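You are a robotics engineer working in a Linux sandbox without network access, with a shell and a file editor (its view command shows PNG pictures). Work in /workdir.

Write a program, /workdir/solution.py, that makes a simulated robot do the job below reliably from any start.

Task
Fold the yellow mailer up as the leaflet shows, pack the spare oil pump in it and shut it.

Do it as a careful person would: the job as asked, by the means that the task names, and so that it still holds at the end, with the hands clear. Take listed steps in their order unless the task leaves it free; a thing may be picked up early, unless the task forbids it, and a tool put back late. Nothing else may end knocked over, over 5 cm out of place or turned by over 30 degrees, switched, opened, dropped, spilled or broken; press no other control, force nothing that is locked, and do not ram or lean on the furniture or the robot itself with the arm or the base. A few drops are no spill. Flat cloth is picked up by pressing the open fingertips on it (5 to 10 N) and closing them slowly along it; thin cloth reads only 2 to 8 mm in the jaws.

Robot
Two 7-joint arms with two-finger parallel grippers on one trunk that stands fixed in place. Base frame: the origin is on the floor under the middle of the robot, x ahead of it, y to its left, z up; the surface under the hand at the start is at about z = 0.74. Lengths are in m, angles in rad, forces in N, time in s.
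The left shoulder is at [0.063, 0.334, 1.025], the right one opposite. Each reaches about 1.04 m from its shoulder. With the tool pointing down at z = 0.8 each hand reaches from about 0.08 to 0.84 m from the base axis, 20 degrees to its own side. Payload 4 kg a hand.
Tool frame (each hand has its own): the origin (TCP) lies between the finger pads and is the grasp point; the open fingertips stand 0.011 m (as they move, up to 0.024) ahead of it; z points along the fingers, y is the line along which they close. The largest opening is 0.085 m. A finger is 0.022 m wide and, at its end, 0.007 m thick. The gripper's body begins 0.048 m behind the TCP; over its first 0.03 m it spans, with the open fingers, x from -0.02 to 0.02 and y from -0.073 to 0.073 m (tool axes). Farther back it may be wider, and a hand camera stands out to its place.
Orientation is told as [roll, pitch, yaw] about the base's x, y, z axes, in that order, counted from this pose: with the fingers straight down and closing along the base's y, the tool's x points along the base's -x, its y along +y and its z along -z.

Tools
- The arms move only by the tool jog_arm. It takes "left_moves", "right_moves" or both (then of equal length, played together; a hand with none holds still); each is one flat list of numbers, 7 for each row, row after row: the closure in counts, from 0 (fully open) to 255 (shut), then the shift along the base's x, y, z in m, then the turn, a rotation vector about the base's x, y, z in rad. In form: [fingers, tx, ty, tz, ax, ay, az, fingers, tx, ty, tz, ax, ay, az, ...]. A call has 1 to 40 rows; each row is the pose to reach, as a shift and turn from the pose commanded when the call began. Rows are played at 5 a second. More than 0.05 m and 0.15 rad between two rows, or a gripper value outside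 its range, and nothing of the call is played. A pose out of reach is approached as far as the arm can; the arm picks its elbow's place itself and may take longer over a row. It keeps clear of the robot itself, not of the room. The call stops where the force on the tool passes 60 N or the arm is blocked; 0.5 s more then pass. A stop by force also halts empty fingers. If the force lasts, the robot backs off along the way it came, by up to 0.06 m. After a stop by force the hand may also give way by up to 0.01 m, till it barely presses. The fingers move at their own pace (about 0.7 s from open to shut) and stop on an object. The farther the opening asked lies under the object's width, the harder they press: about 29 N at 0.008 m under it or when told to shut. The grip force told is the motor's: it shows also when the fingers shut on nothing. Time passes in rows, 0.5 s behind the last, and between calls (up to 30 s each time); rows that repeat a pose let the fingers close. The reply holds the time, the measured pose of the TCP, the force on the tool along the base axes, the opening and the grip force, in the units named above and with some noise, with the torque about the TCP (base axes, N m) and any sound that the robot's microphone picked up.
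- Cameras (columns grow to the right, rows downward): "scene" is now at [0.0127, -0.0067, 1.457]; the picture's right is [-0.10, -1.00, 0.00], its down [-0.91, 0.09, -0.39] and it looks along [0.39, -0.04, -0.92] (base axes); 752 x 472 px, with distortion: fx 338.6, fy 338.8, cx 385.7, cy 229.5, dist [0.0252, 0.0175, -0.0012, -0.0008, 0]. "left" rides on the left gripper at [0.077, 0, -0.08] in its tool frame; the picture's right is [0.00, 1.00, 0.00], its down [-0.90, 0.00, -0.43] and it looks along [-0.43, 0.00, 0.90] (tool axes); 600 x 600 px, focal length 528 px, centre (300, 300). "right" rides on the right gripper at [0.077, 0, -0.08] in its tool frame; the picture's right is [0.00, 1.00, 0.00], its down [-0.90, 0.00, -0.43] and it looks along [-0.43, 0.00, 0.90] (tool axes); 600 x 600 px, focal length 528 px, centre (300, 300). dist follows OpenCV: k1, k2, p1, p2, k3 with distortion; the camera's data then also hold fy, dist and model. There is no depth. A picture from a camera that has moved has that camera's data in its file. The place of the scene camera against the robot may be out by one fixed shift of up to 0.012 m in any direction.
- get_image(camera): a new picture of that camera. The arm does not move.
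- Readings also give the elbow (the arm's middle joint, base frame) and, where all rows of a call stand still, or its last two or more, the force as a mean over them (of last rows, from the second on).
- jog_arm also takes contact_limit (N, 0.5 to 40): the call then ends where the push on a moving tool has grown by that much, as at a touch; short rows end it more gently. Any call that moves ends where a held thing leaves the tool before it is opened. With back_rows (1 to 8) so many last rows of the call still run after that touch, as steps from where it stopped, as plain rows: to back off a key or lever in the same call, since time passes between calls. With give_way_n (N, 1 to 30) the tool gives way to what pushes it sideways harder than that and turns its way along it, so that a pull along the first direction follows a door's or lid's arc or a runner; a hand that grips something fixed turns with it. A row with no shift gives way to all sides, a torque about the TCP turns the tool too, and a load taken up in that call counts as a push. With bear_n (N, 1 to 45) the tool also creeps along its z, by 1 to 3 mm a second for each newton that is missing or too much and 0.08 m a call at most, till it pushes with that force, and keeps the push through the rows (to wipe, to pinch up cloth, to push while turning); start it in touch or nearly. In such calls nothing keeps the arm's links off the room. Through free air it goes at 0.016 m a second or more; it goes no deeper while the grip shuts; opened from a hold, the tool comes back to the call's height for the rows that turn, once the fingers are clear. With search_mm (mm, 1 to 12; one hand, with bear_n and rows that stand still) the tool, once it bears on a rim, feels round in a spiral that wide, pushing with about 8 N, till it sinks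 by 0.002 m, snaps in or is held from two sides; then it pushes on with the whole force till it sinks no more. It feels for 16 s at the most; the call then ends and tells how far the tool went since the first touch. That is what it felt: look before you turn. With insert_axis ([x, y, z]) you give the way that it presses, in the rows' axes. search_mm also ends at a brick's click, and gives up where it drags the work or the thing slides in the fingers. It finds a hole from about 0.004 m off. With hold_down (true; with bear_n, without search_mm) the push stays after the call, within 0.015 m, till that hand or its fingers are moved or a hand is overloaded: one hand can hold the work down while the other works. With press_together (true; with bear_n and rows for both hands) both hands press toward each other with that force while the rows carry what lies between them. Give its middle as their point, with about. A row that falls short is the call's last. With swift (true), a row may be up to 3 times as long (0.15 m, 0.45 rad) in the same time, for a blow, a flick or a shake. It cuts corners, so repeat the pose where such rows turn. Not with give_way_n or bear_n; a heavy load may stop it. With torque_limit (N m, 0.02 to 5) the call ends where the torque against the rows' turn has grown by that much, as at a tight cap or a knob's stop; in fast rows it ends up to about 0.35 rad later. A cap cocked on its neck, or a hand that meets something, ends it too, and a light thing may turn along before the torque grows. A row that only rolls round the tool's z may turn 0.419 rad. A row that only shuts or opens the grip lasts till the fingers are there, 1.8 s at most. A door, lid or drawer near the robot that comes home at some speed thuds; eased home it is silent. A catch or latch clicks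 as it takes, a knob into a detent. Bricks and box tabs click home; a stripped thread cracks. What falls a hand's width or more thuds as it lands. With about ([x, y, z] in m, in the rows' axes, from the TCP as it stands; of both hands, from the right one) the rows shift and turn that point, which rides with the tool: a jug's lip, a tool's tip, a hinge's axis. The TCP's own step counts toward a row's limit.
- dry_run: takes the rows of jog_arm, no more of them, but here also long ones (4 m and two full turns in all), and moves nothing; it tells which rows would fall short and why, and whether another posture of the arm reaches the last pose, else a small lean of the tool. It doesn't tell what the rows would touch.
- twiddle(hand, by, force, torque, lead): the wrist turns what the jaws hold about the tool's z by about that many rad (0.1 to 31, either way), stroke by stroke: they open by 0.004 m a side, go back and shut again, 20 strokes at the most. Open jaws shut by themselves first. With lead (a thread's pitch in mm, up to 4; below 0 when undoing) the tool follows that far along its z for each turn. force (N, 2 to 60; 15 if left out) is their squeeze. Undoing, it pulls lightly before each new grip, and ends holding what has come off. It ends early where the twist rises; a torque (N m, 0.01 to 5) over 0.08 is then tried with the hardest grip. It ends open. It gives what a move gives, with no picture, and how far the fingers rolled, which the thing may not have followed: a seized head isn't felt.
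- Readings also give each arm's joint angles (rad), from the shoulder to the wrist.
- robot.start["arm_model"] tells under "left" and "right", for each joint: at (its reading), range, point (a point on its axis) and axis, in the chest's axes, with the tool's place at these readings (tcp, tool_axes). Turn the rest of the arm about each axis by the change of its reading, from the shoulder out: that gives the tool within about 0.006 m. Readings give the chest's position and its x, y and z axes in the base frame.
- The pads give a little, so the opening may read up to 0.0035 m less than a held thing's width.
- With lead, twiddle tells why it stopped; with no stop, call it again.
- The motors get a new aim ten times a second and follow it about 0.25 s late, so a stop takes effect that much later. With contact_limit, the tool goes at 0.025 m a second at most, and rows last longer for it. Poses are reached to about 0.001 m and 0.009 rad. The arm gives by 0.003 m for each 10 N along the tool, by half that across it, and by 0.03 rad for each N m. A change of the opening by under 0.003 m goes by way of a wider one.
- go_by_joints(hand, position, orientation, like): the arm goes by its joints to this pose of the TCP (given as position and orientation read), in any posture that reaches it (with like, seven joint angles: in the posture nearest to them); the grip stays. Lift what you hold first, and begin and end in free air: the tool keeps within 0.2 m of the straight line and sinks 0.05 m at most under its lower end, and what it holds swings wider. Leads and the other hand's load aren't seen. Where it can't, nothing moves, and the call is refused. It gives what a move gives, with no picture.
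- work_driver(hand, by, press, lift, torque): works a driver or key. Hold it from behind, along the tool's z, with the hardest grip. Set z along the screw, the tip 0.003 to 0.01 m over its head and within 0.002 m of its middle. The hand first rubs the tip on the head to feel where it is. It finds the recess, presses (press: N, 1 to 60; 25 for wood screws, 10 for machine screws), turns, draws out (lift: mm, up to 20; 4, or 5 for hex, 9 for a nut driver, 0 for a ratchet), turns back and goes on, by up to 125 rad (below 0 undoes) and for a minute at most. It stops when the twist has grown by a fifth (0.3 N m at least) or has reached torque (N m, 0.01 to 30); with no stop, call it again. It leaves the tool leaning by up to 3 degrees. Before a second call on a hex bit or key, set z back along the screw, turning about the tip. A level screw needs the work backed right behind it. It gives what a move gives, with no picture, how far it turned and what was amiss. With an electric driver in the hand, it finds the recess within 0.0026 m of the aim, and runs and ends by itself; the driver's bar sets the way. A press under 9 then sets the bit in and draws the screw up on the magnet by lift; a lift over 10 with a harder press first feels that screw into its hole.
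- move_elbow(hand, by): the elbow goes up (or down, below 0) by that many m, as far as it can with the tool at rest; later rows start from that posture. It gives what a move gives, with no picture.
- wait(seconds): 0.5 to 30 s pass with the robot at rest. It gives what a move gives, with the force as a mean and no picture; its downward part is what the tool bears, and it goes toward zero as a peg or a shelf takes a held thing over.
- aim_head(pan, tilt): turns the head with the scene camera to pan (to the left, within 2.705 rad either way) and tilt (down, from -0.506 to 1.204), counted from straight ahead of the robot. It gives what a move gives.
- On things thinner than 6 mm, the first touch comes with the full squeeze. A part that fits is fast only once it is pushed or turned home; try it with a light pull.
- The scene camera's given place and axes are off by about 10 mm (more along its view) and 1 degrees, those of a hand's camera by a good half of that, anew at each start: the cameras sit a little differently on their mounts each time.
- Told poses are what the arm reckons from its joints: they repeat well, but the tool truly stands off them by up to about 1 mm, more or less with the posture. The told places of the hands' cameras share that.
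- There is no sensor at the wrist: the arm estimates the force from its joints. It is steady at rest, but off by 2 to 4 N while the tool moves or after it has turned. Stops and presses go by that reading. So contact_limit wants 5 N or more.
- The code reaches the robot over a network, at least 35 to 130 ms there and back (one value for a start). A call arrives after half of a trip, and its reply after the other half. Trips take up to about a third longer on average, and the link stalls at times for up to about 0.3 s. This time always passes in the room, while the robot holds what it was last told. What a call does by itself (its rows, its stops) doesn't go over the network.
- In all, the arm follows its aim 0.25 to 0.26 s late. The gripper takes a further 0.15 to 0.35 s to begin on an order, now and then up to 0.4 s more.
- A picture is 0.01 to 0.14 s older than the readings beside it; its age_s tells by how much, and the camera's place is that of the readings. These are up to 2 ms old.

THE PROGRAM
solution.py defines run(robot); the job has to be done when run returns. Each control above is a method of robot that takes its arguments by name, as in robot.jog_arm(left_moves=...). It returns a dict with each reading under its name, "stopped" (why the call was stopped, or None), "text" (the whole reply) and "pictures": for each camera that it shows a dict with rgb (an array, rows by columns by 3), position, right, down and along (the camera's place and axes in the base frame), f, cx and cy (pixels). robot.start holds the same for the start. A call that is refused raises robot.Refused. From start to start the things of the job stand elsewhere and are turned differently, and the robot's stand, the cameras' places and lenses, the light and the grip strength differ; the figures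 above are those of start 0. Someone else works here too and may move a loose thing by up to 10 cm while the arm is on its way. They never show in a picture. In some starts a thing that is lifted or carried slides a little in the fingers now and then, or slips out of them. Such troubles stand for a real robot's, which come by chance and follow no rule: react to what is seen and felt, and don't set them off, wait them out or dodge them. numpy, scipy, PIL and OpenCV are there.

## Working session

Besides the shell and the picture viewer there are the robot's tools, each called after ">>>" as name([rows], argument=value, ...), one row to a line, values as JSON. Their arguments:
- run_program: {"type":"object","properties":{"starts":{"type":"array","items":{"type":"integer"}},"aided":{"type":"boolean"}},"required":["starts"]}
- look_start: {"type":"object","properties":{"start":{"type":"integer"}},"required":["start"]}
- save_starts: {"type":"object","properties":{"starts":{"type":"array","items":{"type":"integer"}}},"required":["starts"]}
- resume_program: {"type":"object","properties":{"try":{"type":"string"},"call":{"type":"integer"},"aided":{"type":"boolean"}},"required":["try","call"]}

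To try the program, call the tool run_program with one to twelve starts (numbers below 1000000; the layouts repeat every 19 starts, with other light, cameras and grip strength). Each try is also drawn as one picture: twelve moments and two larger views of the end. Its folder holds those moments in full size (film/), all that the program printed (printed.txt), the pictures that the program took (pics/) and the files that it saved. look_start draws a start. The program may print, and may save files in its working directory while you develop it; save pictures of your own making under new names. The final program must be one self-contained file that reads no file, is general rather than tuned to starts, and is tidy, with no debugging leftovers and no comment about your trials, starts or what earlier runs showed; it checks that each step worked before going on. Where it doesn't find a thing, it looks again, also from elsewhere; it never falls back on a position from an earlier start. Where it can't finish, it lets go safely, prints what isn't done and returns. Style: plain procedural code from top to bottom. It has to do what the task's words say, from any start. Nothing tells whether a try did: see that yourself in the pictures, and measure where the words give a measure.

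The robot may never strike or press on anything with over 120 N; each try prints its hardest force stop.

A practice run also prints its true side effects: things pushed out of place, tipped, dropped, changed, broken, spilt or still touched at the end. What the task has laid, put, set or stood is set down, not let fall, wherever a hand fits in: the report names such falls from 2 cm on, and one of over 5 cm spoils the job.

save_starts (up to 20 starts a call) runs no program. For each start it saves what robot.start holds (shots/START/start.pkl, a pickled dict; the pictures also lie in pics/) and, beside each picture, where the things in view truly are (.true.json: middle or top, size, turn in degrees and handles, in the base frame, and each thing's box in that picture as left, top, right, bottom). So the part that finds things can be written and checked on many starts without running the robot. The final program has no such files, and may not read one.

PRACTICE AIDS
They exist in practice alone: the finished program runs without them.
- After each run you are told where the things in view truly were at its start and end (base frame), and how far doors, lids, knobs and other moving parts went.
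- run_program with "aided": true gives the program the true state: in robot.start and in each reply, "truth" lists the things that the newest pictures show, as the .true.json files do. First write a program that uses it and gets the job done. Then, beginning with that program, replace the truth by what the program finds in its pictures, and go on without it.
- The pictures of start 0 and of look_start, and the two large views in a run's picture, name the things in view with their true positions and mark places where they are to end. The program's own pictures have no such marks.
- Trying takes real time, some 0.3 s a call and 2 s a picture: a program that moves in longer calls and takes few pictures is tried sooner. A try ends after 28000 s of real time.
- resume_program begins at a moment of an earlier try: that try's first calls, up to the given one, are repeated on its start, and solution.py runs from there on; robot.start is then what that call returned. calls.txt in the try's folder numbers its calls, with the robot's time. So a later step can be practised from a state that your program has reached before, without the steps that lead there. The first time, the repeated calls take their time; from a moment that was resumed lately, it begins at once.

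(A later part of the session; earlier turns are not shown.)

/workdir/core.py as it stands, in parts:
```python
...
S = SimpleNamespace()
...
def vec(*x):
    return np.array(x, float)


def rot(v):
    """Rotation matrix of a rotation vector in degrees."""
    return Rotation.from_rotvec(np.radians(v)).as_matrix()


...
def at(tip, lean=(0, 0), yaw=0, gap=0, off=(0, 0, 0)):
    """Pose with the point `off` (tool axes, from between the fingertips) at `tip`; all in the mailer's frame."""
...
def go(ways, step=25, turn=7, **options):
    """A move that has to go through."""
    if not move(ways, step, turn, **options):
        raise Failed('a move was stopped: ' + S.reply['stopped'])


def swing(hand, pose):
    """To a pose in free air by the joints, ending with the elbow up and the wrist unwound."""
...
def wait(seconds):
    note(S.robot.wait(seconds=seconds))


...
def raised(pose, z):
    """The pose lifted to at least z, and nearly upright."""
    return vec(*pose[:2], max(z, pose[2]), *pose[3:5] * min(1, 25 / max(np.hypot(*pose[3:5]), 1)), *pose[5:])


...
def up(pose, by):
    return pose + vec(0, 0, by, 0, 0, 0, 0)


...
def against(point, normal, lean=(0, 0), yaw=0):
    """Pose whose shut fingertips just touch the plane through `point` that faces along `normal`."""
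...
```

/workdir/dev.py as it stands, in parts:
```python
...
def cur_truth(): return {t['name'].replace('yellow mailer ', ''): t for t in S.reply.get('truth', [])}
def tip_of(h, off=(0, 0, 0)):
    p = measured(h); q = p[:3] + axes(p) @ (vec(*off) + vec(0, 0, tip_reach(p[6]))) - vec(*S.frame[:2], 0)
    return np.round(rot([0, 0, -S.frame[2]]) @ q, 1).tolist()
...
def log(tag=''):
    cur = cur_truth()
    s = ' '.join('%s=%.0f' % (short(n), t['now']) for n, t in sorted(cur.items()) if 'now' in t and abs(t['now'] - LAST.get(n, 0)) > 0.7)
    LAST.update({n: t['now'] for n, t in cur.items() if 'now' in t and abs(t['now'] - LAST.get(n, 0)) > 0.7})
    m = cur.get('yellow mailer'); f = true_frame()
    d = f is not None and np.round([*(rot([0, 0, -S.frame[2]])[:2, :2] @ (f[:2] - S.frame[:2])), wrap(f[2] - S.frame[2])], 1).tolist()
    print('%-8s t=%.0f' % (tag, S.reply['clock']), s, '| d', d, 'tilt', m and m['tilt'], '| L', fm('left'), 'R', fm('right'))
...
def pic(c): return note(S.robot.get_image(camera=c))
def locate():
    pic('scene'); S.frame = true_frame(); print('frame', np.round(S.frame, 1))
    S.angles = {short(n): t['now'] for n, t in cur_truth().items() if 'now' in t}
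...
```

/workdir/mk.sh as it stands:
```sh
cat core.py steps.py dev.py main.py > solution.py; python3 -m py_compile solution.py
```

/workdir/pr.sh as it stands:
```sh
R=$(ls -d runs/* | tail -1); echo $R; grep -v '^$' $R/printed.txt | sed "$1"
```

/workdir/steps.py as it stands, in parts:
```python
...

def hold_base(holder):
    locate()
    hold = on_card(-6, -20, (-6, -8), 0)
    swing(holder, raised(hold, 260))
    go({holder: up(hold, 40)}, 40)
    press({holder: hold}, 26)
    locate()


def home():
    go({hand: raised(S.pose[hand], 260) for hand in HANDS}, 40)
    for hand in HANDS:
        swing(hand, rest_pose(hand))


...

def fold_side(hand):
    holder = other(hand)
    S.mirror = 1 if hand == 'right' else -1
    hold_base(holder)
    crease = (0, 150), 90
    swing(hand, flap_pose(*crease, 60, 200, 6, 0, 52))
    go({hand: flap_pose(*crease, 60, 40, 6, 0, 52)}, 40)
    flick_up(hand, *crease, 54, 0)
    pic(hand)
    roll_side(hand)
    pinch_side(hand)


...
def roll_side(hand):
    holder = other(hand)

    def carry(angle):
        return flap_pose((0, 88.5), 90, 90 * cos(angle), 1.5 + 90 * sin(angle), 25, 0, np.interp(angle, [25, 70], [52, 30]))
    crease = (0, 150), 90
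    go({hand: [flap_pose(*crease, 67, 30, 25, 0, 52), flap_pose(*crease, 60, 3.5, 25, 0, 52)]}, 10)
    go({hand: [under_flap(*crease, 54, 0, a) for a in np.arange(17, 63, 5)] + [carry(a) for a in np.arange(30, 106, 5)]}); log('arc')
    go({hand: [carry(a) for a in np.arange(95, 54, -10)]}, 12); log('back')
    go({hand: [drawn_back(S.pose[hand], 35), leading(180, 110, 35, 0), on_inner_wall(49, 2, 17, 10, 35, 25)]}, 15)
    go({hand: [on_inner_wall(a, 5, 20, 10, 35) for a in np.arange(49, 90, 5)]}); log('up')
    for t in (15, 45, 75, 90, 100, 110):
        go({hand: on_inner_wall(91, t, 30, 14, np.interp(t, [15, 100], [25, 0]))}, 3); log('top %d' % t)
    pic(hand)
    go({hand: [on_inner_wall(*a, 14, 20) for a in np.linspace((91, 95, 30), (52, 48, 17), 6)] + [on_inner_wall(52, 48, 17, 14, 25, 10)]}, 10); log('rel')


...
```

```bash
cd /workdir && sh pr.sh 's/tilt 0//' | cut -c1-200
```

```text
runs/033_start0
frame [453.7 129.2 180.2]
arc      t=370 bw=81 fw=83 lbe=90 lfe=90 liw=30 low=90 lwt=10 rbe=89 rfe=88 tf=14 | d [-0.2, 0.0, -0.2]  | L [4, -4, 25] R [4, -2, -1]
back     t=374 lbe=86 lfe=86 liw=17 low=49 lwt=2 | d [-0.2, 0.0, -0.2]  | L [4, -4, 25] R [4, -1, -3]
up       t=380 lbe=89 lfe=89 low=88 | d [-0.2, 0.0, -0.2]  | L [4, -4, 26] R [2, -1, -3]
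top 15   t=381 lbe=96 lfe=97 liw=27 low=91 lwt=9 | d [-0.2, 0.0, -0.2]  | L [4, -4, 25] R [5, -1, -1]
top 45   t=383 lbe=103 lfe=106 liw=37 low=92 lwt=29 | d [-0.2, 0.0, -0.2]  | L [4, -4, 25] R [3, 0, 1]
top 75   t=384 liw=34 lwt=56 | d [-0.2, 0.0, -0.2]  | L [4, -4, 25] R [4, -1, 2]
top 90   t=385 lbe=101 lfe=104 liw=32 lwt=71 | d [-0.2, 0.0, -0.2]  | L [4, -4, 25] R [4, -1, 3]
top 100  t=386 lbe=99 lfe=101 liw=33 lwt=74 | d [-0.5, 0.0, -0.2]  | L [4, -4, 25] R [5, -1, 4]
top 110  t=387 liw=36 | d [-0.5, 0.0, -0.2]  | L [4, -4, 25] R [5, -1, 7]
rel      t=391 lfe=86 liw=18 low=52 lwt=40 | d [-0.5, 0.0, -0.2]  | L [4, -4, 24] R [1, -2, -3]
(125, 90) t=392  | d [-0.5, 0.0, -0.2]  | L [4, -4, 25] R [3, -3, -3]
(100, 85) t=394 low=58 lwt=44 | d [-0.5, 0.0, -0.2]  | L [4, -4, 24] R [2, -2, -2]
(80, 80) t=395 liw=21 low=68 lwt=52 | d [-0.5, 0.0, -0.2]  | L [4, -4, 24] R [2, -3, -2]
(60, 70) t=396 lfe=88 liw=24 low=82 lwt=61 | d [-0.5, 0.0, -0.2]  | L [5, -4, 24] R [4, -3, -1]
(44, 58) t=398 lfe=90 liw=29 low=90 lwt=69 | d [-0.5, 0.0, -0.2]  | L [4, -4, 24] R [3, -3, 0]
(43, 55) t=399 lfe=89 liw=31 low=87 lwt=74 | d [-0.5, 0.0, -0.2]  | L [4, -4, 24] R [2, -3, -2]
free     t=404 low=86 lwt=76 | d [-0.5, -0.7, -0.2]  | L [0, -3, 3] R [4, -4, -3]
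(42, 42) t=406 liw=42 low=87 lwt=78 | d [-0.5, -0.8, -0.2]  | L [0, -3, 3] R [3, -3, 0]
(47, 29) t=407 bw=82 liw=66 lwt=75 | d [-1.5, -3.5, -1.0]  | L [0, -3, 4] R [3, -2, -1]
(59, 21) t=409 liw=82 low=88 | d [-1.2, -0.5, -1.0]  | L [1, -3, 5] R [4, -3, 0]
(68, 19) t=410 liw=95 | d [-0.7, -0.2, -0.8]  | L [1, -3, 5] R [3, -2, -1]
(72, 18) t=411 bw=82 liw=102 low=89 lwt=72 | d [-0.7, 0.8, -0.8]  | L [1, -3, 4] R [4, -1, -1]
shut     t=418 liw=110 lwt=70 | d [-0.7, -0.5, -0.3]  | L [2, -4, 4] R [3, -2, 0]
0.0091
pressed  t=420 liw=110 lwt=71 | d [-1.0, -1.2, -0.3]  | L [1, -3, 4] R [8, 2, 12]
open     t=422 liw=92 low=88 lwt=63 | d [-1.5, 8.2, -1.3]  | L [1, -3, 4] R [4, -2, -4]
open     t=423 lfe=86 liw=64 low=58 lwt=44 | d [-0.7, 1.8, -0.3]  | L [2, -3, 4] R [4, -2, -2]
up       t=425 low=52 | d [-1.0, -0.8, -0.3]  | L [2, -4, 4] R [4, -2, -5]
```

```bash
cd /workdir && python3 - <<'E'
from PIL import Image
import glob
F=sorted(glob.glob('runs/033_start0/pics/*right.png')); print(F)
M=Image.new('RGB',(1800,600))
for i,f in enumerate(F): M.paste(Image.open(f).crop((150,130,450,430)).resize((600,600),Image.LANCZOS),(600*i,0))
M.save('v/a.png')
E
sed -n '155,190p' runs/033_start0/calls.txt | tr '\n' ';'
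```

```text
['runs/033_start0/pics/212_right.png', 'runs/033_start0/pics/220_right.png', 'runs/033_start0/pics/231_right.png']
155 362.9 s get_image;156 364.7 s jog_arm;157 370.5 s jog_arm;158 373.9 s jog_arm;159 376.9 s jog_arm;160 379.5 s jog_arm;161 381.3 s jog_arm;162 382.9 s jog_arm;163 384.3 s jog_arm;164 385.3 s jog_arm;165 386.3 s jog_arm;166 387.0 s jog_arm;167 387.1 s get_image;168 390.6 s jog_arm;169 392.1 s jog_arm;170 393.8 s jog_arm;171 395.1 s jog_arm;172 396.5 s jog_arm;173 397.9 s jog_arm;174 399.4 s jog_arm;175 399.5 s get_image;176 401.1 s jog_arm;177 403.7 s jog_arm;178 405.5 s jog_arm;179 407.4 s jog_arm;180 408.6 s jog_arm;181 409.8 s jog_arm;182 411.3 s jog_arm;183 417.5 s jog_arm;184 419.7 s jog_arm;185 419.8 s get_image;186 422.0 s jog_arm;187 423.4 s jog_arm;188 424.8 s jog_arm;
```

View /workdir/v/a.png

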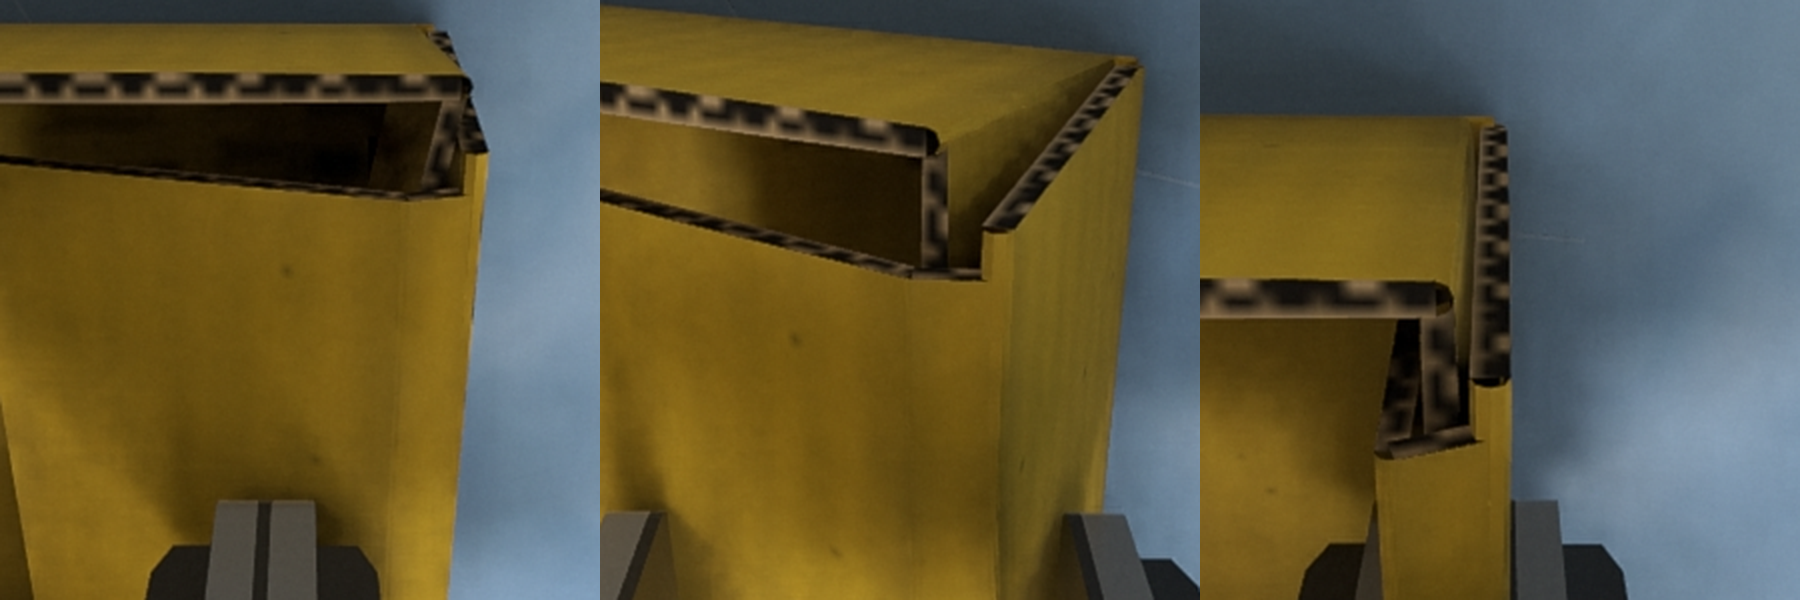

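```bash
cd /workdir && cat > main.py <<'E'
def show():
    T=cur_truth()
    for n in ('left wall top','left inner wall','left front ear','left back ear','left outer wall'):
        if n in T:
            f=lambda p: np.round(rot([0,0,-S.frame[2]])@(1000*vec(*p)-vec(*S.frame[:2],740)),1).tolist()
            print('   ',n,f(T[n]['pivot']),f(T[n]['centre']),[f(h) for h in T[n].get('handles',[])])
def main():
    locate(); S.pose['left'][6]=S.pose['right'][6]=0; S.pose['left'][2]-=12
    hand='right'; log('start'); print(tip_of(hand)); show()
    go({hand: at((-4,78,58),(-4,0),0)},2,hold=1); log('ridge'); print(tip_of(hand))
    for z in (55,52,49,46,43):
        go({hand: at((-4,78,z),(-4,0),0)},2,hold=2); log('z %d'%z); print(tip_of(hand))
    show(); pic(hand)
E
sh mk.sh
```

```text
(no output)
```

>>> resume_program(try="runs/033_start0", call=164, aided=true)

```text
start 0: the program ran to its end; ended at 394 s after 8 calls; force stops 0; side effects: spares mailer is still touched; spares mailer left inner is still touched; picture: runs/034_start0/film.png
truly, at the start (base frame, m): yellow mailer middle [0.459, 0.181, 0.741], turned -92.0 degrees; spare oil pump middle [0.448, -0.183, 0.757], turned 137.0 degrees; yellow mailer inside top [0.463, 0.181, 0.743], turned -92.0 degrees; yellow mailer left inner wall middle [0.466, 0.358, 0.741], turned to 0.0 degrees (shut 90.0, open 0.0); yellow mailer left wall top middle [0.465, 0.328, 0.741], turned to 0.0 degrees (shut 90.0, open 0.0); yellow mailer left outer wall middle [0.464, 0.297, 0.741], turned to -0.0 degrees (shut 90.0, open 0.0); yellow mailer right inner wall middle [0.451, 0.004, 0.741], turned to 0.0 degrees (shut 90.0, open 0.0); yellow mailer left back ear middle [0.546, 0.287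, 0.741], turned to 0.0 degrees (shut 90.0, open 0.0); yellow mailer right wall top middle [0.452, 0.035, 0.741], turned to 0.0 degrees (shut 90.0, open 0.0); yellow mailer left front ear middle [0.381, 0.295, 0.741], turned to -0.0 degrees (shut 90.0, open 0.0); yellow mailer left lid wing middle [0.63, 0.271, 0.741], turned to 0.0 degrees (shut 90.0, open 0.0); yellow mailer right back ear middle [0.537, 0.068, 0.741], turned to 0.0 degrees (shut 90.0, open 0.0); yellow mailer right outer wall middle [0.454, 0.065, 0.741], turned to -0.0 degrees (shut 90.0, open 0.0); yellow mailer back wall middle [0.543, 0.178, 0.741], turned to -0.0 degrees (shut 90.0, open 0.0); yellow mailer right lid wing middle [0.622, 0.077, 0.741], turned to 0.0 degrees (shut 90.0, open 0.0); yellow mailer front wall middle [0.375, 0.185, 0.741], turned to 0.0 degrees (shut 90.0, open 0.0)
truly, at the end (base frame, m): yellow mailer middle [0.454, 0.129, 0.741], turned 90.0 degrees; spare oil pump middle [0.448, -0.183, 0.757], turned 137.0 degrees; yellow mailer inside top [0.45, 0.129, 0.743], turned 90.0 degrees; yellow mailer left wall top middle [0.454, 0.041, 0.797], turned to 78.1 degrees (shut 90.0, open 0.0); yellow mailer left inner wall middle [0.454, 0.066, 0.782], turned to 52.5 degrees (shut 90.0, open 0.0); yellow mailer left outer wall middle [0.454, 0.039, 0.769], turned to 86.3 degrees (shut 90.0, open 0.0); yellow mailer left front ear middle [0.489, 0.044, 0.77], turned to 88.8 degrees (shut 90.0, open 0.0); yellow mailer front wall middle [0.514, 0.129, 0.768], turned to 83.3 degrees (shut 90.0, open 0.0); yellow mailer right front ear middle [0.489, 0.215, 0.77], turned to 88.3 degrees (shut 90.0, open 0.0); yellow mailer back wall middle [0.394, 0.129, 0.769], turned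 to 83.4 degrees (shut 90.0, open 0.0); yellow mailer right back ear middle [0.419, 0.215, 0.77], turned to 88.9 degrees (shut 90.0, open 0.0); yellow mailer left lid wing middle [0.386, 0.032, 0.852], turned to 0.1 degrees (shut 90.0, open 0.0); yellow mailer right outer wall middle [0.454, 0.245, 0.742], turned to 0.1 degrees (shut 90.0, open 0.0); yellow mailer lid middle [0.386, 0.129, 0.851], turned to 0.6 degrees (shut 90.0, open 0.0); yellow mailer right wall top middle [0.454, 0.276, 0.742], turned to -0.6 degrees (shut 90.0, open 0.0); yellow mailer right lid wing middle [0.385, 0.226, 0.852], turned to 0.4 degrees (shut 90.0, open 0.0)
truly, parts that move: yellow mailer left inner wall turns from 90 (shut) to 0 (open) degrees: 0 at the start, 0 to 52.7 on the way, 52.5 at the end; yellow mailer left wall top turns from 90 (shut) to 0 (open) degrees: 0 at the start, -0.4 to 78.1 on the way, 78.1 at the end; yellow mailer left outer wall turns from 90 (shut) to 0 (open) degrees: -0 at the start, -0 to 92.2 on the way, 86.3 at the end; yellow mailer right inner wall turns from 90 (shut) to 0 (open) degrees: 0 at the start, 0 to 0 on the way, 0 at the end; yellow mailer left back ear turns from 90 (shut) to 0 (open) degrees: 0 at the start, 0 to 102.6 on the way, 88.8 at the end; yellow mailer right wall top turns from 90 (shut) to 0 (open) degrees: 0 at the start, -0.6 to 0 on the way, -0.6 at the end; yellow mailer left front ear turns from 90 (shut) to 0 (open) degrees: -0 at the start, -0 to 105.6 on the way, 88.8 at the end; yellow mailer left lid wing turns from 90 (shut) to 0 (open) degrees: 0 at the start, 0 to 0.1 on the way, 0.1 at the end
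```

```bash
cd /workdir && sh pr.sh 's/tilt 0//' | cut -c1-200
```

```text
runs/034_start0
frame [453.8 129.2 180. ]
start    t=385 bw=81 fw=82 lbe=101 lfe=104 liw=32 low=92 lwt=72 rbe=89 rfe=88 | d [0.0, 0.0, 0.0]  | L [4, -3, 25] R [4, -1, 3]
[-4.6, 65.6, 57.4]
    left wall top [-0.2, 86.2, 56.0] [-0.2, 83.2, 57.0] []
    left inner wall [-0.2, 80.2, 58.0] [-0.2, 53.2, 51.0] [[-0.2, 35.2, 46.0]]
    left front ear [-60.2, 84.2, 29.0] [-36.2, 79.2, 31.0] [[-17.2, 74.2, 29.0]]
    left back ear [60.8, 85.2, 29.0] [36.8, 80.2, 31.0] [[16.8, 76.2, 31.0]]
    left outer wall [-0.2, 88.2, 1.0] [-0.2, 87.2, 29.0] []
ridge    t=387 lbe=88 lfe=88 liw=30 low=81 lwt=76 | d [-0.3, -0.0, 0.0]  | L [4, -3, 25] R [4, -4, 2]
[-4.7, 76.0, 58.7]
z 55     t=389  | d [-0.3, -0.0, 0.0]  | L [4, -3, 25] R [4, -3, 7]
[-4.8, 76.1, 58.4]
z 52     t=390 lbe=89 liw=34 low=82 lwt=75 | d [-0.3, -0.0, 0.0]  | L [4, -3, 25] R [6, -2, 11]
[-4.7, 75.2, 57.8]
z 49     t=392 bw=82 lbe=90 liw=37 low=83 | d [-0.3, -0.0, 0.0]  | L [4, -4, 24] R [5, -3, 14]
[-4.8, 74.2, 57.1]
z 46     t=393 liw=42 low=84 lwt=74 | d [-0.3, -0.0, 0.0]  | L [4, -3, 24] R [3, -4, 16]
[-4.9, 73.5, 55.6]
z 43     t=394 bw=83 fw=83 lbe=89 lfe=89 liw=53 low=86 lwt=78 | d [-0.3, -0.0, 0.0]  | L [4, -3, 24] R [5, -5, 16]
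[-5.0, 72.3, 52.9]
    left wall top [-0.2, 92.2, 56.0] [-0.2, 88.2, 57.0] []
    left inner wall [-0.2, 85.2, 58.0] [-0.2, 63.2, 42.0] [[-0.2, 48.2, 30.0]]
    left front ear [-60.2, 85.2, 30.0] [-35.2, 85.2, 30.0] [[-15.2, 86.2, 29.0]]
    left back ear [59.8, 85.2, 30.0] [34.8, 85.2, 30.0] [[14.8, 86.2, 29.0]]
    left outer wall [-0.2, 88.2, 1.0] [-0.2, 90.2, 29.0] []
```

```bash
cd /workdir && python3 - <<'E'
s=open('steps.py').read()
s=s.replace('''def fold_side(hand):''','''def square_ends(hand):
    """Folding the ears leaves the end walls leaning out; a nudge stands them up again."""
    def front(u):
        return against((u, 55, 42), (-1, 0, 0), (-20, 20), 0)

    def back(u):
        return against((u, 45, 198), (1, 0, 0), (10, 20), 0)
    swing(hand, raised(back(110), 270))
    go({hand: [back(110), back(36)]}, 10, hold=8); log('back')
    go({hand: [back(80), up(back(80), 50), raised(front(-75), 270), front(-75)]}, 30); log('rel')
    go({hand: front(-54)}, 4, hold=8); log('front')
    go({hand: [front(-75), raised(front(-75), 200)]}, 20); log('rel')


def fold_side(hand):''')
s=s.replace("    hold_base(holder)\n    crease","    hold_base(holder)\n    if hand == 'right':\n        square_ends(hand)\n    crease")
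s=s.replace("(15, 45, 75, 90, 100, 110)","(15, 45, 75, 90, 105)")
s=s.replace("    pic(hand)\n    go({hand: vec(*S.pose[hand][:6], 30)}, hold=3); log('open')\n","    pic(hand)\n")
open('steps.py','w').write(s)
E
cat > main.py <<'E'
def main():
    fold_side('right')
    home(); locate(); log('end')
E
sh mk.sh
```

```text
(no output)
```

>>> resume_program(try="runs/025_start0", call=142, aided=true)

```text
start 0: the program ran to its end; ended at 442 s after 54 calls; force stops 0; side effects: none; picture: runs/035_start0/film.png
truly, at the start (base frame, m): yellow mailer middle [0.459, 0.181, 0.741], turned -92.0 degrees; spare oil pump middle [0.448, -0.183, 0.757], turned 137.0 degrees; yellow mailer inside top [0.463, 0.181, 0.743], turned -92.0 degrees; yellow mailer left inner wall middle [0.466, 0.358, 0.741], turned to 0.0 degrees (shut 90.0, open 0.0); yellow mailer left wall top middle [0.465, 0.328, 0.741], turned to 0.0 degrees (shut 90.0, open 0.0); yellow mailer left outer wall middle [0.464, 0.297, 0.741], turned to -0.0 degrees (shut 90.0, open 0.0); yellow mailer right inner wall middle [0.451, 0.004, 0.741], turned to 0.0 degrees (shut 90.0, open 0.0); yellow mailer left back ear middle [0.546, 0.287, 0.741], turned to 0.0 degrees (shut 90.0, open 0.0); yellow mailer right wall top middle [0.452, 0.035, 0.741], turned to 0.0 degrees (shut 90.0, open 0.0); yellow mailer left front ear middle [0.381, 0.295, 0.741], turned to -0.0 degrees (shut 90.0, open 0.0); yellow mailer left lid wing middle [0.63, 0.271, 0.741], turned to 0.0 degrees (shut 90.0, open 0.0); yellow mailer right back ear middle [0.537, 0.068, 0.741], turned to 0.0 degrees (shut 90.0, open 0.0); yellow mailer right outer wall middle [0.454, 0.065, 0.741], turned to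 -0.0 degrees (shut 90.0, open 0.0); yellow mailer back wall middle [0.543, 0.178, 0.741], turned to -0.0 degrees (shut 90.0, open 0.0); yellow mailer right lid wing middle [0.622, 0.077, 0.741], turned to 0.0 degrees (shut 90.0, open 0.0); yellow mailer front wall middle [0.375, 0.185, 0.741], turned to 0.0 degrees (shut 90.0, open 0.0)
truly, at the end (base frame, m): yellow mailer middle [0.455, 0.131, 0.741], turned 90.0 degrees; spare oil pump middle [0.448, -0.183, 0.757], turned 137.0 degrees; yellow mailer right lid wing middle [0.393, 0.229, 0.852], turned to 0.3 degrees (shut 90.0, open 0.0); yellow mailer tuck flap middle [0.394, 0.132, 0.929], turned to 13.5 degrees (shut 90.0, open 0.0); yellow mailer left lid wing middle [0.392, 0.034, 0.852], turned to 0.1 degrees (shut 90.0, open 0.0); yellow mailer right inner wall middle [0.456, 0.308, 0.742], turned to 0.5 degrees (shut 90.0, open 0.0); yellow mailer right wall top middle [0.455, 0.278, 0.742], turned to -0.5 degrees (shut 90.0, open 0.0); yellow mailer right back ear middle [0.422, 0.217, 0.769], turned to 88.6 degrees (shut 90.0, open 0.0); yellow mailer lid middle [0.392, 0.132, 0.851], turned to 0.8 degrees (shut 90.0, open 0.0); yellow mailer right front ear middle [0.488, 0.217, 0.769], turned to 87.9 degrees (shut 90.0, open 0.0); yellow mailer right outer wall middle [0.455, 0.247, 0.742], turned to 0.2 degrees (shut 90.0, open 0.0); yellow mailer left wall top middle [0.454, 0.046, 0.797], turned to 79.9 degrees (shut 90.0, open 0.0); yellow mailer left outer wall middle [0.454, 0.043, 0.769], turned to 89.5 degrees (shut 90.0, open 0.0); yellow mailer back wall middle [0.397, 0.132, 0.769], turned to 86.4 degrees (shut 90.0, open 0.0); yellow mailer front wall middle [0.513, 0.131, 0.769],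 turned to 86.6 degrees (shut 90.0, open 0.0)
truly, parts that move: yellow mailer left inner wall turns from 90 (shut) to 0 (open) degrees: 0 at the start, 0 to 109.3 on the way, 99.2 at the end; yellow mailer left wall top turns from 90 (shut) to 0 (open) degrees: 0 at the start, -0.1 to 97.8 on the way, 79.9 at the end; yellow mailer left outer wall turns from 90 (shut) to 0 (open) degrees: -0 at the start, -0.1 to 90.5 on the way, 89.5 at the end; yellow mailer right inner wall turns from 90 (shut) to 0 (open) degrees: 0 at the start, 0 to 0.5 on the way, 0.5 at the end; yellow mailer left back ear turns from 90 (shut) to 0 (open) degrees: 0 at the start, 0 to 90.1 on the way, 90 at the end; yellow mailer right wall top turns from 90 (shut) to 0 (open) degrees: 0 at the start, -0.6 to 0 on the way, -0.5 at the end; yellow mailer left front ear turns from 90 (shut) to 0 (open) degrees: -0 at the start, -0 to 90.1 on the way, 89.5 at the end; yellow mailer left lid wing turns from 90 (shut) to 0 (open) degrees: 0 at the start, 0 to 0.1 on the way, 0.1 at the end
```

```bash
cd /workdir && sh pr.sh 's/tilt 0//' | cut -c1-200
```

```text
runs/035_start0
frame [452.  130.8 180. ]
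frame [452.2 130.7 180. ]
back     t=358 bw=92 fw=83 lbe=86 lfe=86 lid=2 rbe=89 rfe=88 tf=14 | d [-0.2, 0.3, 0.2]  | L [6, -7, 27] R [6, -3, -4]
rel      t=363 bw=88 | d [-0.5, 0.5, 0.2]  | L [6, -6, 25] R [3, -3, -1]
front    t=366 fw=92 | d [-0.5, 0.5, 0.2]  | L [6, -6, 25] R [-2, -2, -2]
rel      t=368 fw=88 | d [-0.7, 0.5, 0.0]  | L [5, -6, 26] R [4, -3, -3]
flick    t=378 liw=39 lwt=11 lid=1 | d [-1.2, 1.3, -0.2]  | L [6, -12, 26] R [4, 7, 3]
rest     t=380 liw=15 lwt=-0 | d [-1.2, 1.3, -0.2]  | L [4, -6, 26] R [4, -1, -2]
arc      t=388 bw=88 lbe=90 lfe=90 liw=30 low=90 lwt=11 | d [-1.7, 1.3, 0.0]  | L [5, -5, 26] R [1, 0, -1]
back     t=391 lbe=86 lfe=86 liw=17 low=50 lwt=2 | d [-1.7, 1.3, 0.0]  | L [5, -5, 26] R [1, -3, -4]
up       t=397 lbe=90 lfe=90 low=90 | d [-1.7, 1.5, 0.0]  | L [4, -4, 24] R [4, -2, -1]
top 15   t=399 liw=28 low=90 lwt=11 | d [-1.7, 1.3, 0.0]  | L [4, -4, 24] R [4, 1, -4]
top 45   t=400 liw=35 lwt=36 | d [-1.7, 1.3, 0.0]  | L [4, -4, 25] R [4, 0, 2]
top 75   t=402 lwt=56 | d [-1.7, 1.3, 0.0]  | L [3, -4, 25] R [2, 0, 2]
top 90   t=403 liw=33 lwt=69 | d [-1.7, 1.3, 0.0]  | L [3, -3, 25] R [3, -4, 2]
top 105  t=404 liw=32 lwt=82 | d [-1.7, 1.3, 0.0]  | L [3, -3, 25] R [1, -3, 2]
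rel      t=407 lfe=86 liw=17 low=51 lwt=41 | d [-1.7, 1.3, 0.0]  | L [3, -3, 25] R [4, -3, -4]
(125, 90) t=409  | d [-1.7, 1.3, 0.0]  | L [3, -3, 26] R [4, -1, -5]
(100, 85) t=411 low=58 lwt=47 | d [-1.7, 1.3, 0.0]  | L [3, -3, 26] R [3, -1, -4]
(80, 80) t=412 fw=87 liw=20 low=68 lwt=54 | d [-1.7, 1.3, 0.0]  | L [3, -3, 26] R [2, -1, -2]
(60, 70) t=413 bw=87 lfe=88 liw=22 low=81 lwt=64 | d [-1.7, 1.3, 0.0]  | L [3, -3, 25] R [4, -1, -1]
(44, 58) t=415 lfe=90 liw=25 low=90 lwt=72 | d [-1.7, 1.3, 0.0]  | L [3, -3, 26] R [2, -2, 0]
(43, 55) t=416 liw=27 low=89 lwt=75 | d [-1.7, 1.3, 0.0]  | L [3, -4, 26] R [2, -2, -3]
free     t=420 lwt=76 | d [-1.7, 1.0, 0.0]  | L [1, -4, 3] R [4, -1, -2]
(42, 42) t=422 liw=30 low=90 lwt=88 | d [-2.2, 0.7, 0.2]  | L [1, -4, 3] R [3, -1, 0]
(47, 29) t=423 liw=37 low=88 lwt=98 | d [-2.5, 0.7, -0.2]  | L [1, -4, 3] R [4, -1, 1]
   STOPPED stopped in row 3 (right hand): the held thing left the tool; the commanded pose is now the measured one
   TEXT [('stopped in row 3 (right hand)', 'the held thing left the tool; the commanded pose is now the measured one')]
(59, 21) t=426 liw=58 | d [-3.0, -0.2, -0.7]  | L [1, -4, 3] R [4, -2, -3]
(68, 19) t=427 liw=75 lwt=89 | d [-2.7, 0.7, -0.8]  | L [0, -4, 3] R [4, -2, 2]
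(72, 18) t=429 liw=85 low=89 lwt=82 | d [-3.0, 1.7, -0.8]  | L [1, -4, 3] R [5, -2, 3]
shut     t=431 liw=109 low=90 lwt=71 | d [-2.7, -1.2, 0.0]  | L [1, -4, 3] R [4, -2, 2]
0.0091
pressed  t=432 liw=101 lwt=80 | d [-2.7, -1.2, 0.0]  | L [1, -4, 4] R [9, 3, 21]
open     t=434 liw=99 | d [-2.5, -0.7, -0.2]  | L [1, -4, 4] R [4, -3, -4]
up       t=435  | d [-2.5, -0.7, -0.2]  | L [2, -4, 4] R [4, -1, -3]
frame [454.8 131.2 179.8]
end      t=442  | d [0.0, 0.0, 0.0]  | L [0, -3, 3] R [5, -4, -4]
```

```bash
cd /workdir && cat > main.py <<'E'
def main():
    locate(); S.pose['left'][6]=S.pose['right'][6]=0
    hand='right'; log('start')
    p=at((-4,80,62),(-4,0),0)
    swing(hand, raised(p,200)); go({hand:p})
    for z in (57,54,51,48,45,42,39):
        go({hand: at((-4,80,z),(-4,0),0)},2,hold=2); log('z %d'%z); print(tip_of(hand))
    print(S.reply['text'])
    go({hand: up(p,50)}); log('up'); pic(hand); wait(20); log('wait')
E
sh mk.sh; tail -2 runs/035_start0/calls.txt
```

```text
195 441.8 s go_by_joints
196 441.9 s get_image
```

>>> resume_program(try="runs/035_start0", call=195, aided=true)

```text
start 0: the program ran to its end; ended at 478 s after 13 calls; force stops 0; side effects: none; picture: runs/036_start0/film.png
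truly, at the start (base frame, m): yellow mailer middle [0.459, 0.181, 0.741], turned -92.0 degrees; spare oil pump middle [0.448, -0.183, 0.757], turned 137.0 degrees; yellow mailer inside top [0.463, 0.181, 0.743], turned -92.0 degrees; yellow mailer left inner wall middle [0.466, 0.358, 0.741], turned to 0.0 degrees (shut 90.0, open 0.0); yellow mailer left wall top middle [0.465, 0.328, 0.741], turned to 0.0 degrees (shut 90.0, open 0.0); yellow mailer left outer wall middle [0.464, 0.297, 0.741], turned to -0.0 degrees (shut 90.0, open 0.0); yellow mailer right inner wall middle [0.451, 0.004, 0.741], turned to 0.0 degrees (shut 90.0, open 0.0); yellow mailer left back ear middle [0.546, 0.287, 0.741], turned to 0.0 degrees (shut 90.0, open 0.0); yellow mailer right wall top middle [0.452, 0.035, 0.741], turned to 0.0 degrees (shut 90.0, open 0.0); yellow mailer left front ear middle [0.381, 0.295, 0.741], turned to -0.0 degrees (shut 90.0, open 0.0); yellow mailer left lid wing middle [0.63, 0.271, 0.741], turned to 0.0 degrees (shut 90.0, open 0.0); yellow mailer right back ear middle [0.537, 0.068, 0.741], turned to 0.0 degrees (shut 90.0, open 0.0); yellow mailer right outer wall middle [0.454, 0.065, 0.741], turned to -0.0 degrees (shut 90.0, open 0.0); yellow mailer back wall middle [0.543, 0.178, 0.741], turned to -0.0 degrees (shut 90.0, open 0.0); yellow mailer right lid wing middle [0.622, 0.077, 0.741], turned to 0.0 degrees (shut 90.0, open 0.0); yellow mailer front wall middle [0.375, 0.185, 0.741], turned to 0.0 degrees (shut 90.0, open 0.0)
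truly, at the end (base frame, m): yellow mailer middle [0.455, 0.13, 0.741], turned 89.0 degrees; spare oil pump middle [0.448, -0.183, 0.757], turned 137.0 degrees; yellow mailer inside top [0.451, 0.13, 0.743], turned 89.0 degrees; yellow mailer left lid wing middle [0.391, 0.034, 0.852], turned to 0.1 degrees (shut 90.0, open 0.0); yellow mailer left wall top middle [0.454, 0.045, 0.796], turned to 92.8 degrees (shut 90.0, open 0.0); yellow mailer left inner wall middle [0.454, 0.049, 0.769], turned to 86.5 degrees (shut 90.0, open 0.0); yellow mailer left outer wall middle [0.454, 0.042, 0.769], turned to 89.5 degrees (shut 90.0, open 0.0); yellow mailer lid middle [0.392, 0.131, 0.851], turned to 0.8 degrees (shut 90.0, open 0.0); yellow mailer left front ear middle [0.487, 0.045, 0.769], turned to 89.5 degrees (shut 90.0, open 0.0); yellow mailer tuck flap middle [0.394, 0.131, 0.929], turned to 13.5 degrees (shut 90.0, open 0.0); yellow mailer front wall middle [0.513, 0.13, 0.769], turned to 86.6 degrees (shut 90.0, open 0.0); yellow mailer back wall middle [0.397, 0.131, 0.769], turned to 86.4 degrees (shut 90.0, open 0.0); yellow mailer right lid wing middle [0.393, 0.228, 0.852], turned to 0.3 degrees (shut 90.0, open 0.0); yellow mailer right front ear middle [0.489, 0.216, 0.769], turned to 87.9 degrees (shut 90.0, open 0.0); yellow mailer right back ear middle [0.422, 0.216, 0.769], turned to 88.5 degrees (shut 90.0, open 0.0); yellow mailer right outer wall middle [0.456, 0.246, 0.742], turned to 0.2 degrees (shut 90.0, open 0.0)
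truly, parts that move: yellow mailer left inner wall turns from 90 (shut) to 0 (open) degrees: 0 at the start, 0 to 109.3 on the way, 86.5 at the end; yellow mailer left wall top turns from 90 (shut) to 0 (open) degrees: 0 at the start, -0.1 to 97.8 on the way, 92.8 at the end; yellow mailer left outer wall turns from 90 (shut) to 0 (open) degrees: -0 at the start, -0.1 to 90.5 on the way, 89.5 at the end; yellow mailer right inner wall turns from 90 (shut) to 0 (open) degrees: 0 at the start, 0 to 0.5 on the way, 0.5 at the end; yellow mailer left back ear turns from 90 (shut) to 0 (open) degrees: 0 at the start, 0 to 90.1 on the way, 89.5 at the end; yellow mailer right wall top turns from 90 (shut) to 0 (open) degrees: 0 at the start, -0.6 to 0 on the way, -0.5 at the end; yellow mailer left front ear turns from 90 (shut) to 0 (open) degrees: -0 at the start, -0 to 90.1 on the way, 89.5 at the end; yellow mailer left lid wing turns from 90 (shut) to 0 (open) degrees: 0 at the start, 0 to 0.1 on the way, 0.1 at the end
```

```bash
cd /workdir && sh pr.sh 's/tilt 0//' | cut -c1-200
```

```text
runs/036_start0
frame [454.8 131.2 179.8]
start    t=442 bw=86 lbe=90 low=90 lwt=80 lid=1 rbe=89 rfe=88 tf=14 | d [0.0, 0.0, 0.0]  | L [0, -3, 3] R [5, -4, -4]
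z 57     t=447 fw=87 lfe=90 liw=99 | d [0.0, 0.0, 0.2]  | L [-2, -3, 3] R [4, -2, 1]
[-4.0, 79.6, 59.4]
z 54     t=449 low=90 | d [0.0, 0.0, 0.2]  | L [-2, -3, 3] R [5, -1, 5]
[-4.0, 79.1, 58.9]
z 51     t=450 liw=96 lwt=83 | d [0.0, 0.0, 0.2]  | L [-2, -3, 3] R [6, 0, 10]
[-4.1, 78.9, 58.4]
z 48     t=452 liw=89 lwt=92 | d [0.0, 0.0, 0.2]  | L [-1, -3, 3] R [6, 1, 12]
[-4.3, 78.6, 57.1]
z 45     t=453 liw=86 lwt=94 | d [0.0, 0.0, 0.2]  | L [0, -3, 3] R [8, 2, 17]
[-4.3, 78.5, 56.9]
z 42     t=454  | d [-0.5, -0.0, 0.2]  | L [0, -3, 4] R [8, 2, 21]
[-4.5, 78.4, 56.7]
z 39     t=456  | d [-0.5, -0.5, 0.2]  | L [0, -3, 4] R [9, 2, 27]
[-4.6, 78.1, 56.6]
clock: 455.7
left_position: [0.4298, 0.379, 1.0303]
left_orientation: [0.001, 0.002, 3.14]
left_wrist_force: [0.3, 3.0, 3.9]
left_mean force: [0.22, 3.04, 3.83]
left_torque: [-0.53, 0.0, 0.17]
left_finger_gap: 0.0
left_grip_force: 23.3
left_joint angles: [-0.009, 0.176, 0.154, 1.717, -0.031, 1.248, 0.173]
left_elbow: [0.135, 0.3359, 1.439]
right_position: [0.4606, 0.053, 0.8206]
right_orientation: [-0.005, -0.061, 3.142]
right_wrist_force: [-9.4, -2.4, 27.0]
right_mean force: [-9.44, -2.52, 26.81]
right_torque: [-1.2, -0.29, -0.01]
right_finger_gap: 0.0
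right_grip_force: 23.2
right_joint angles: [0.859, 0.833, 0.23, 1.36, -0.25, 1.023, -0.562]
right_elbow: [0.2679, -0.0968, 1.3071]
right joints allow a turn about the tool's z of: [2.967, -4.363]
chest position: [-0.0007, -0.0001, 1.0249]
chest axes: [[1.0, 0.0, 0.0006], [0.0, 1.0, 0.0002], [-0.0006, -0.0002, 1.0]]
head pan, tilt: [0.152, 1.052]
up       t=457 low=90 lwt=93 | d [-0.0, 1.0, -0.8]  | L [0, -3, 4] R [3, -3, -5]
wait     t=478  | d [-0.1, 0.9, -0.6]  | L [1, -3, 3] R [4, -2, -2]
```

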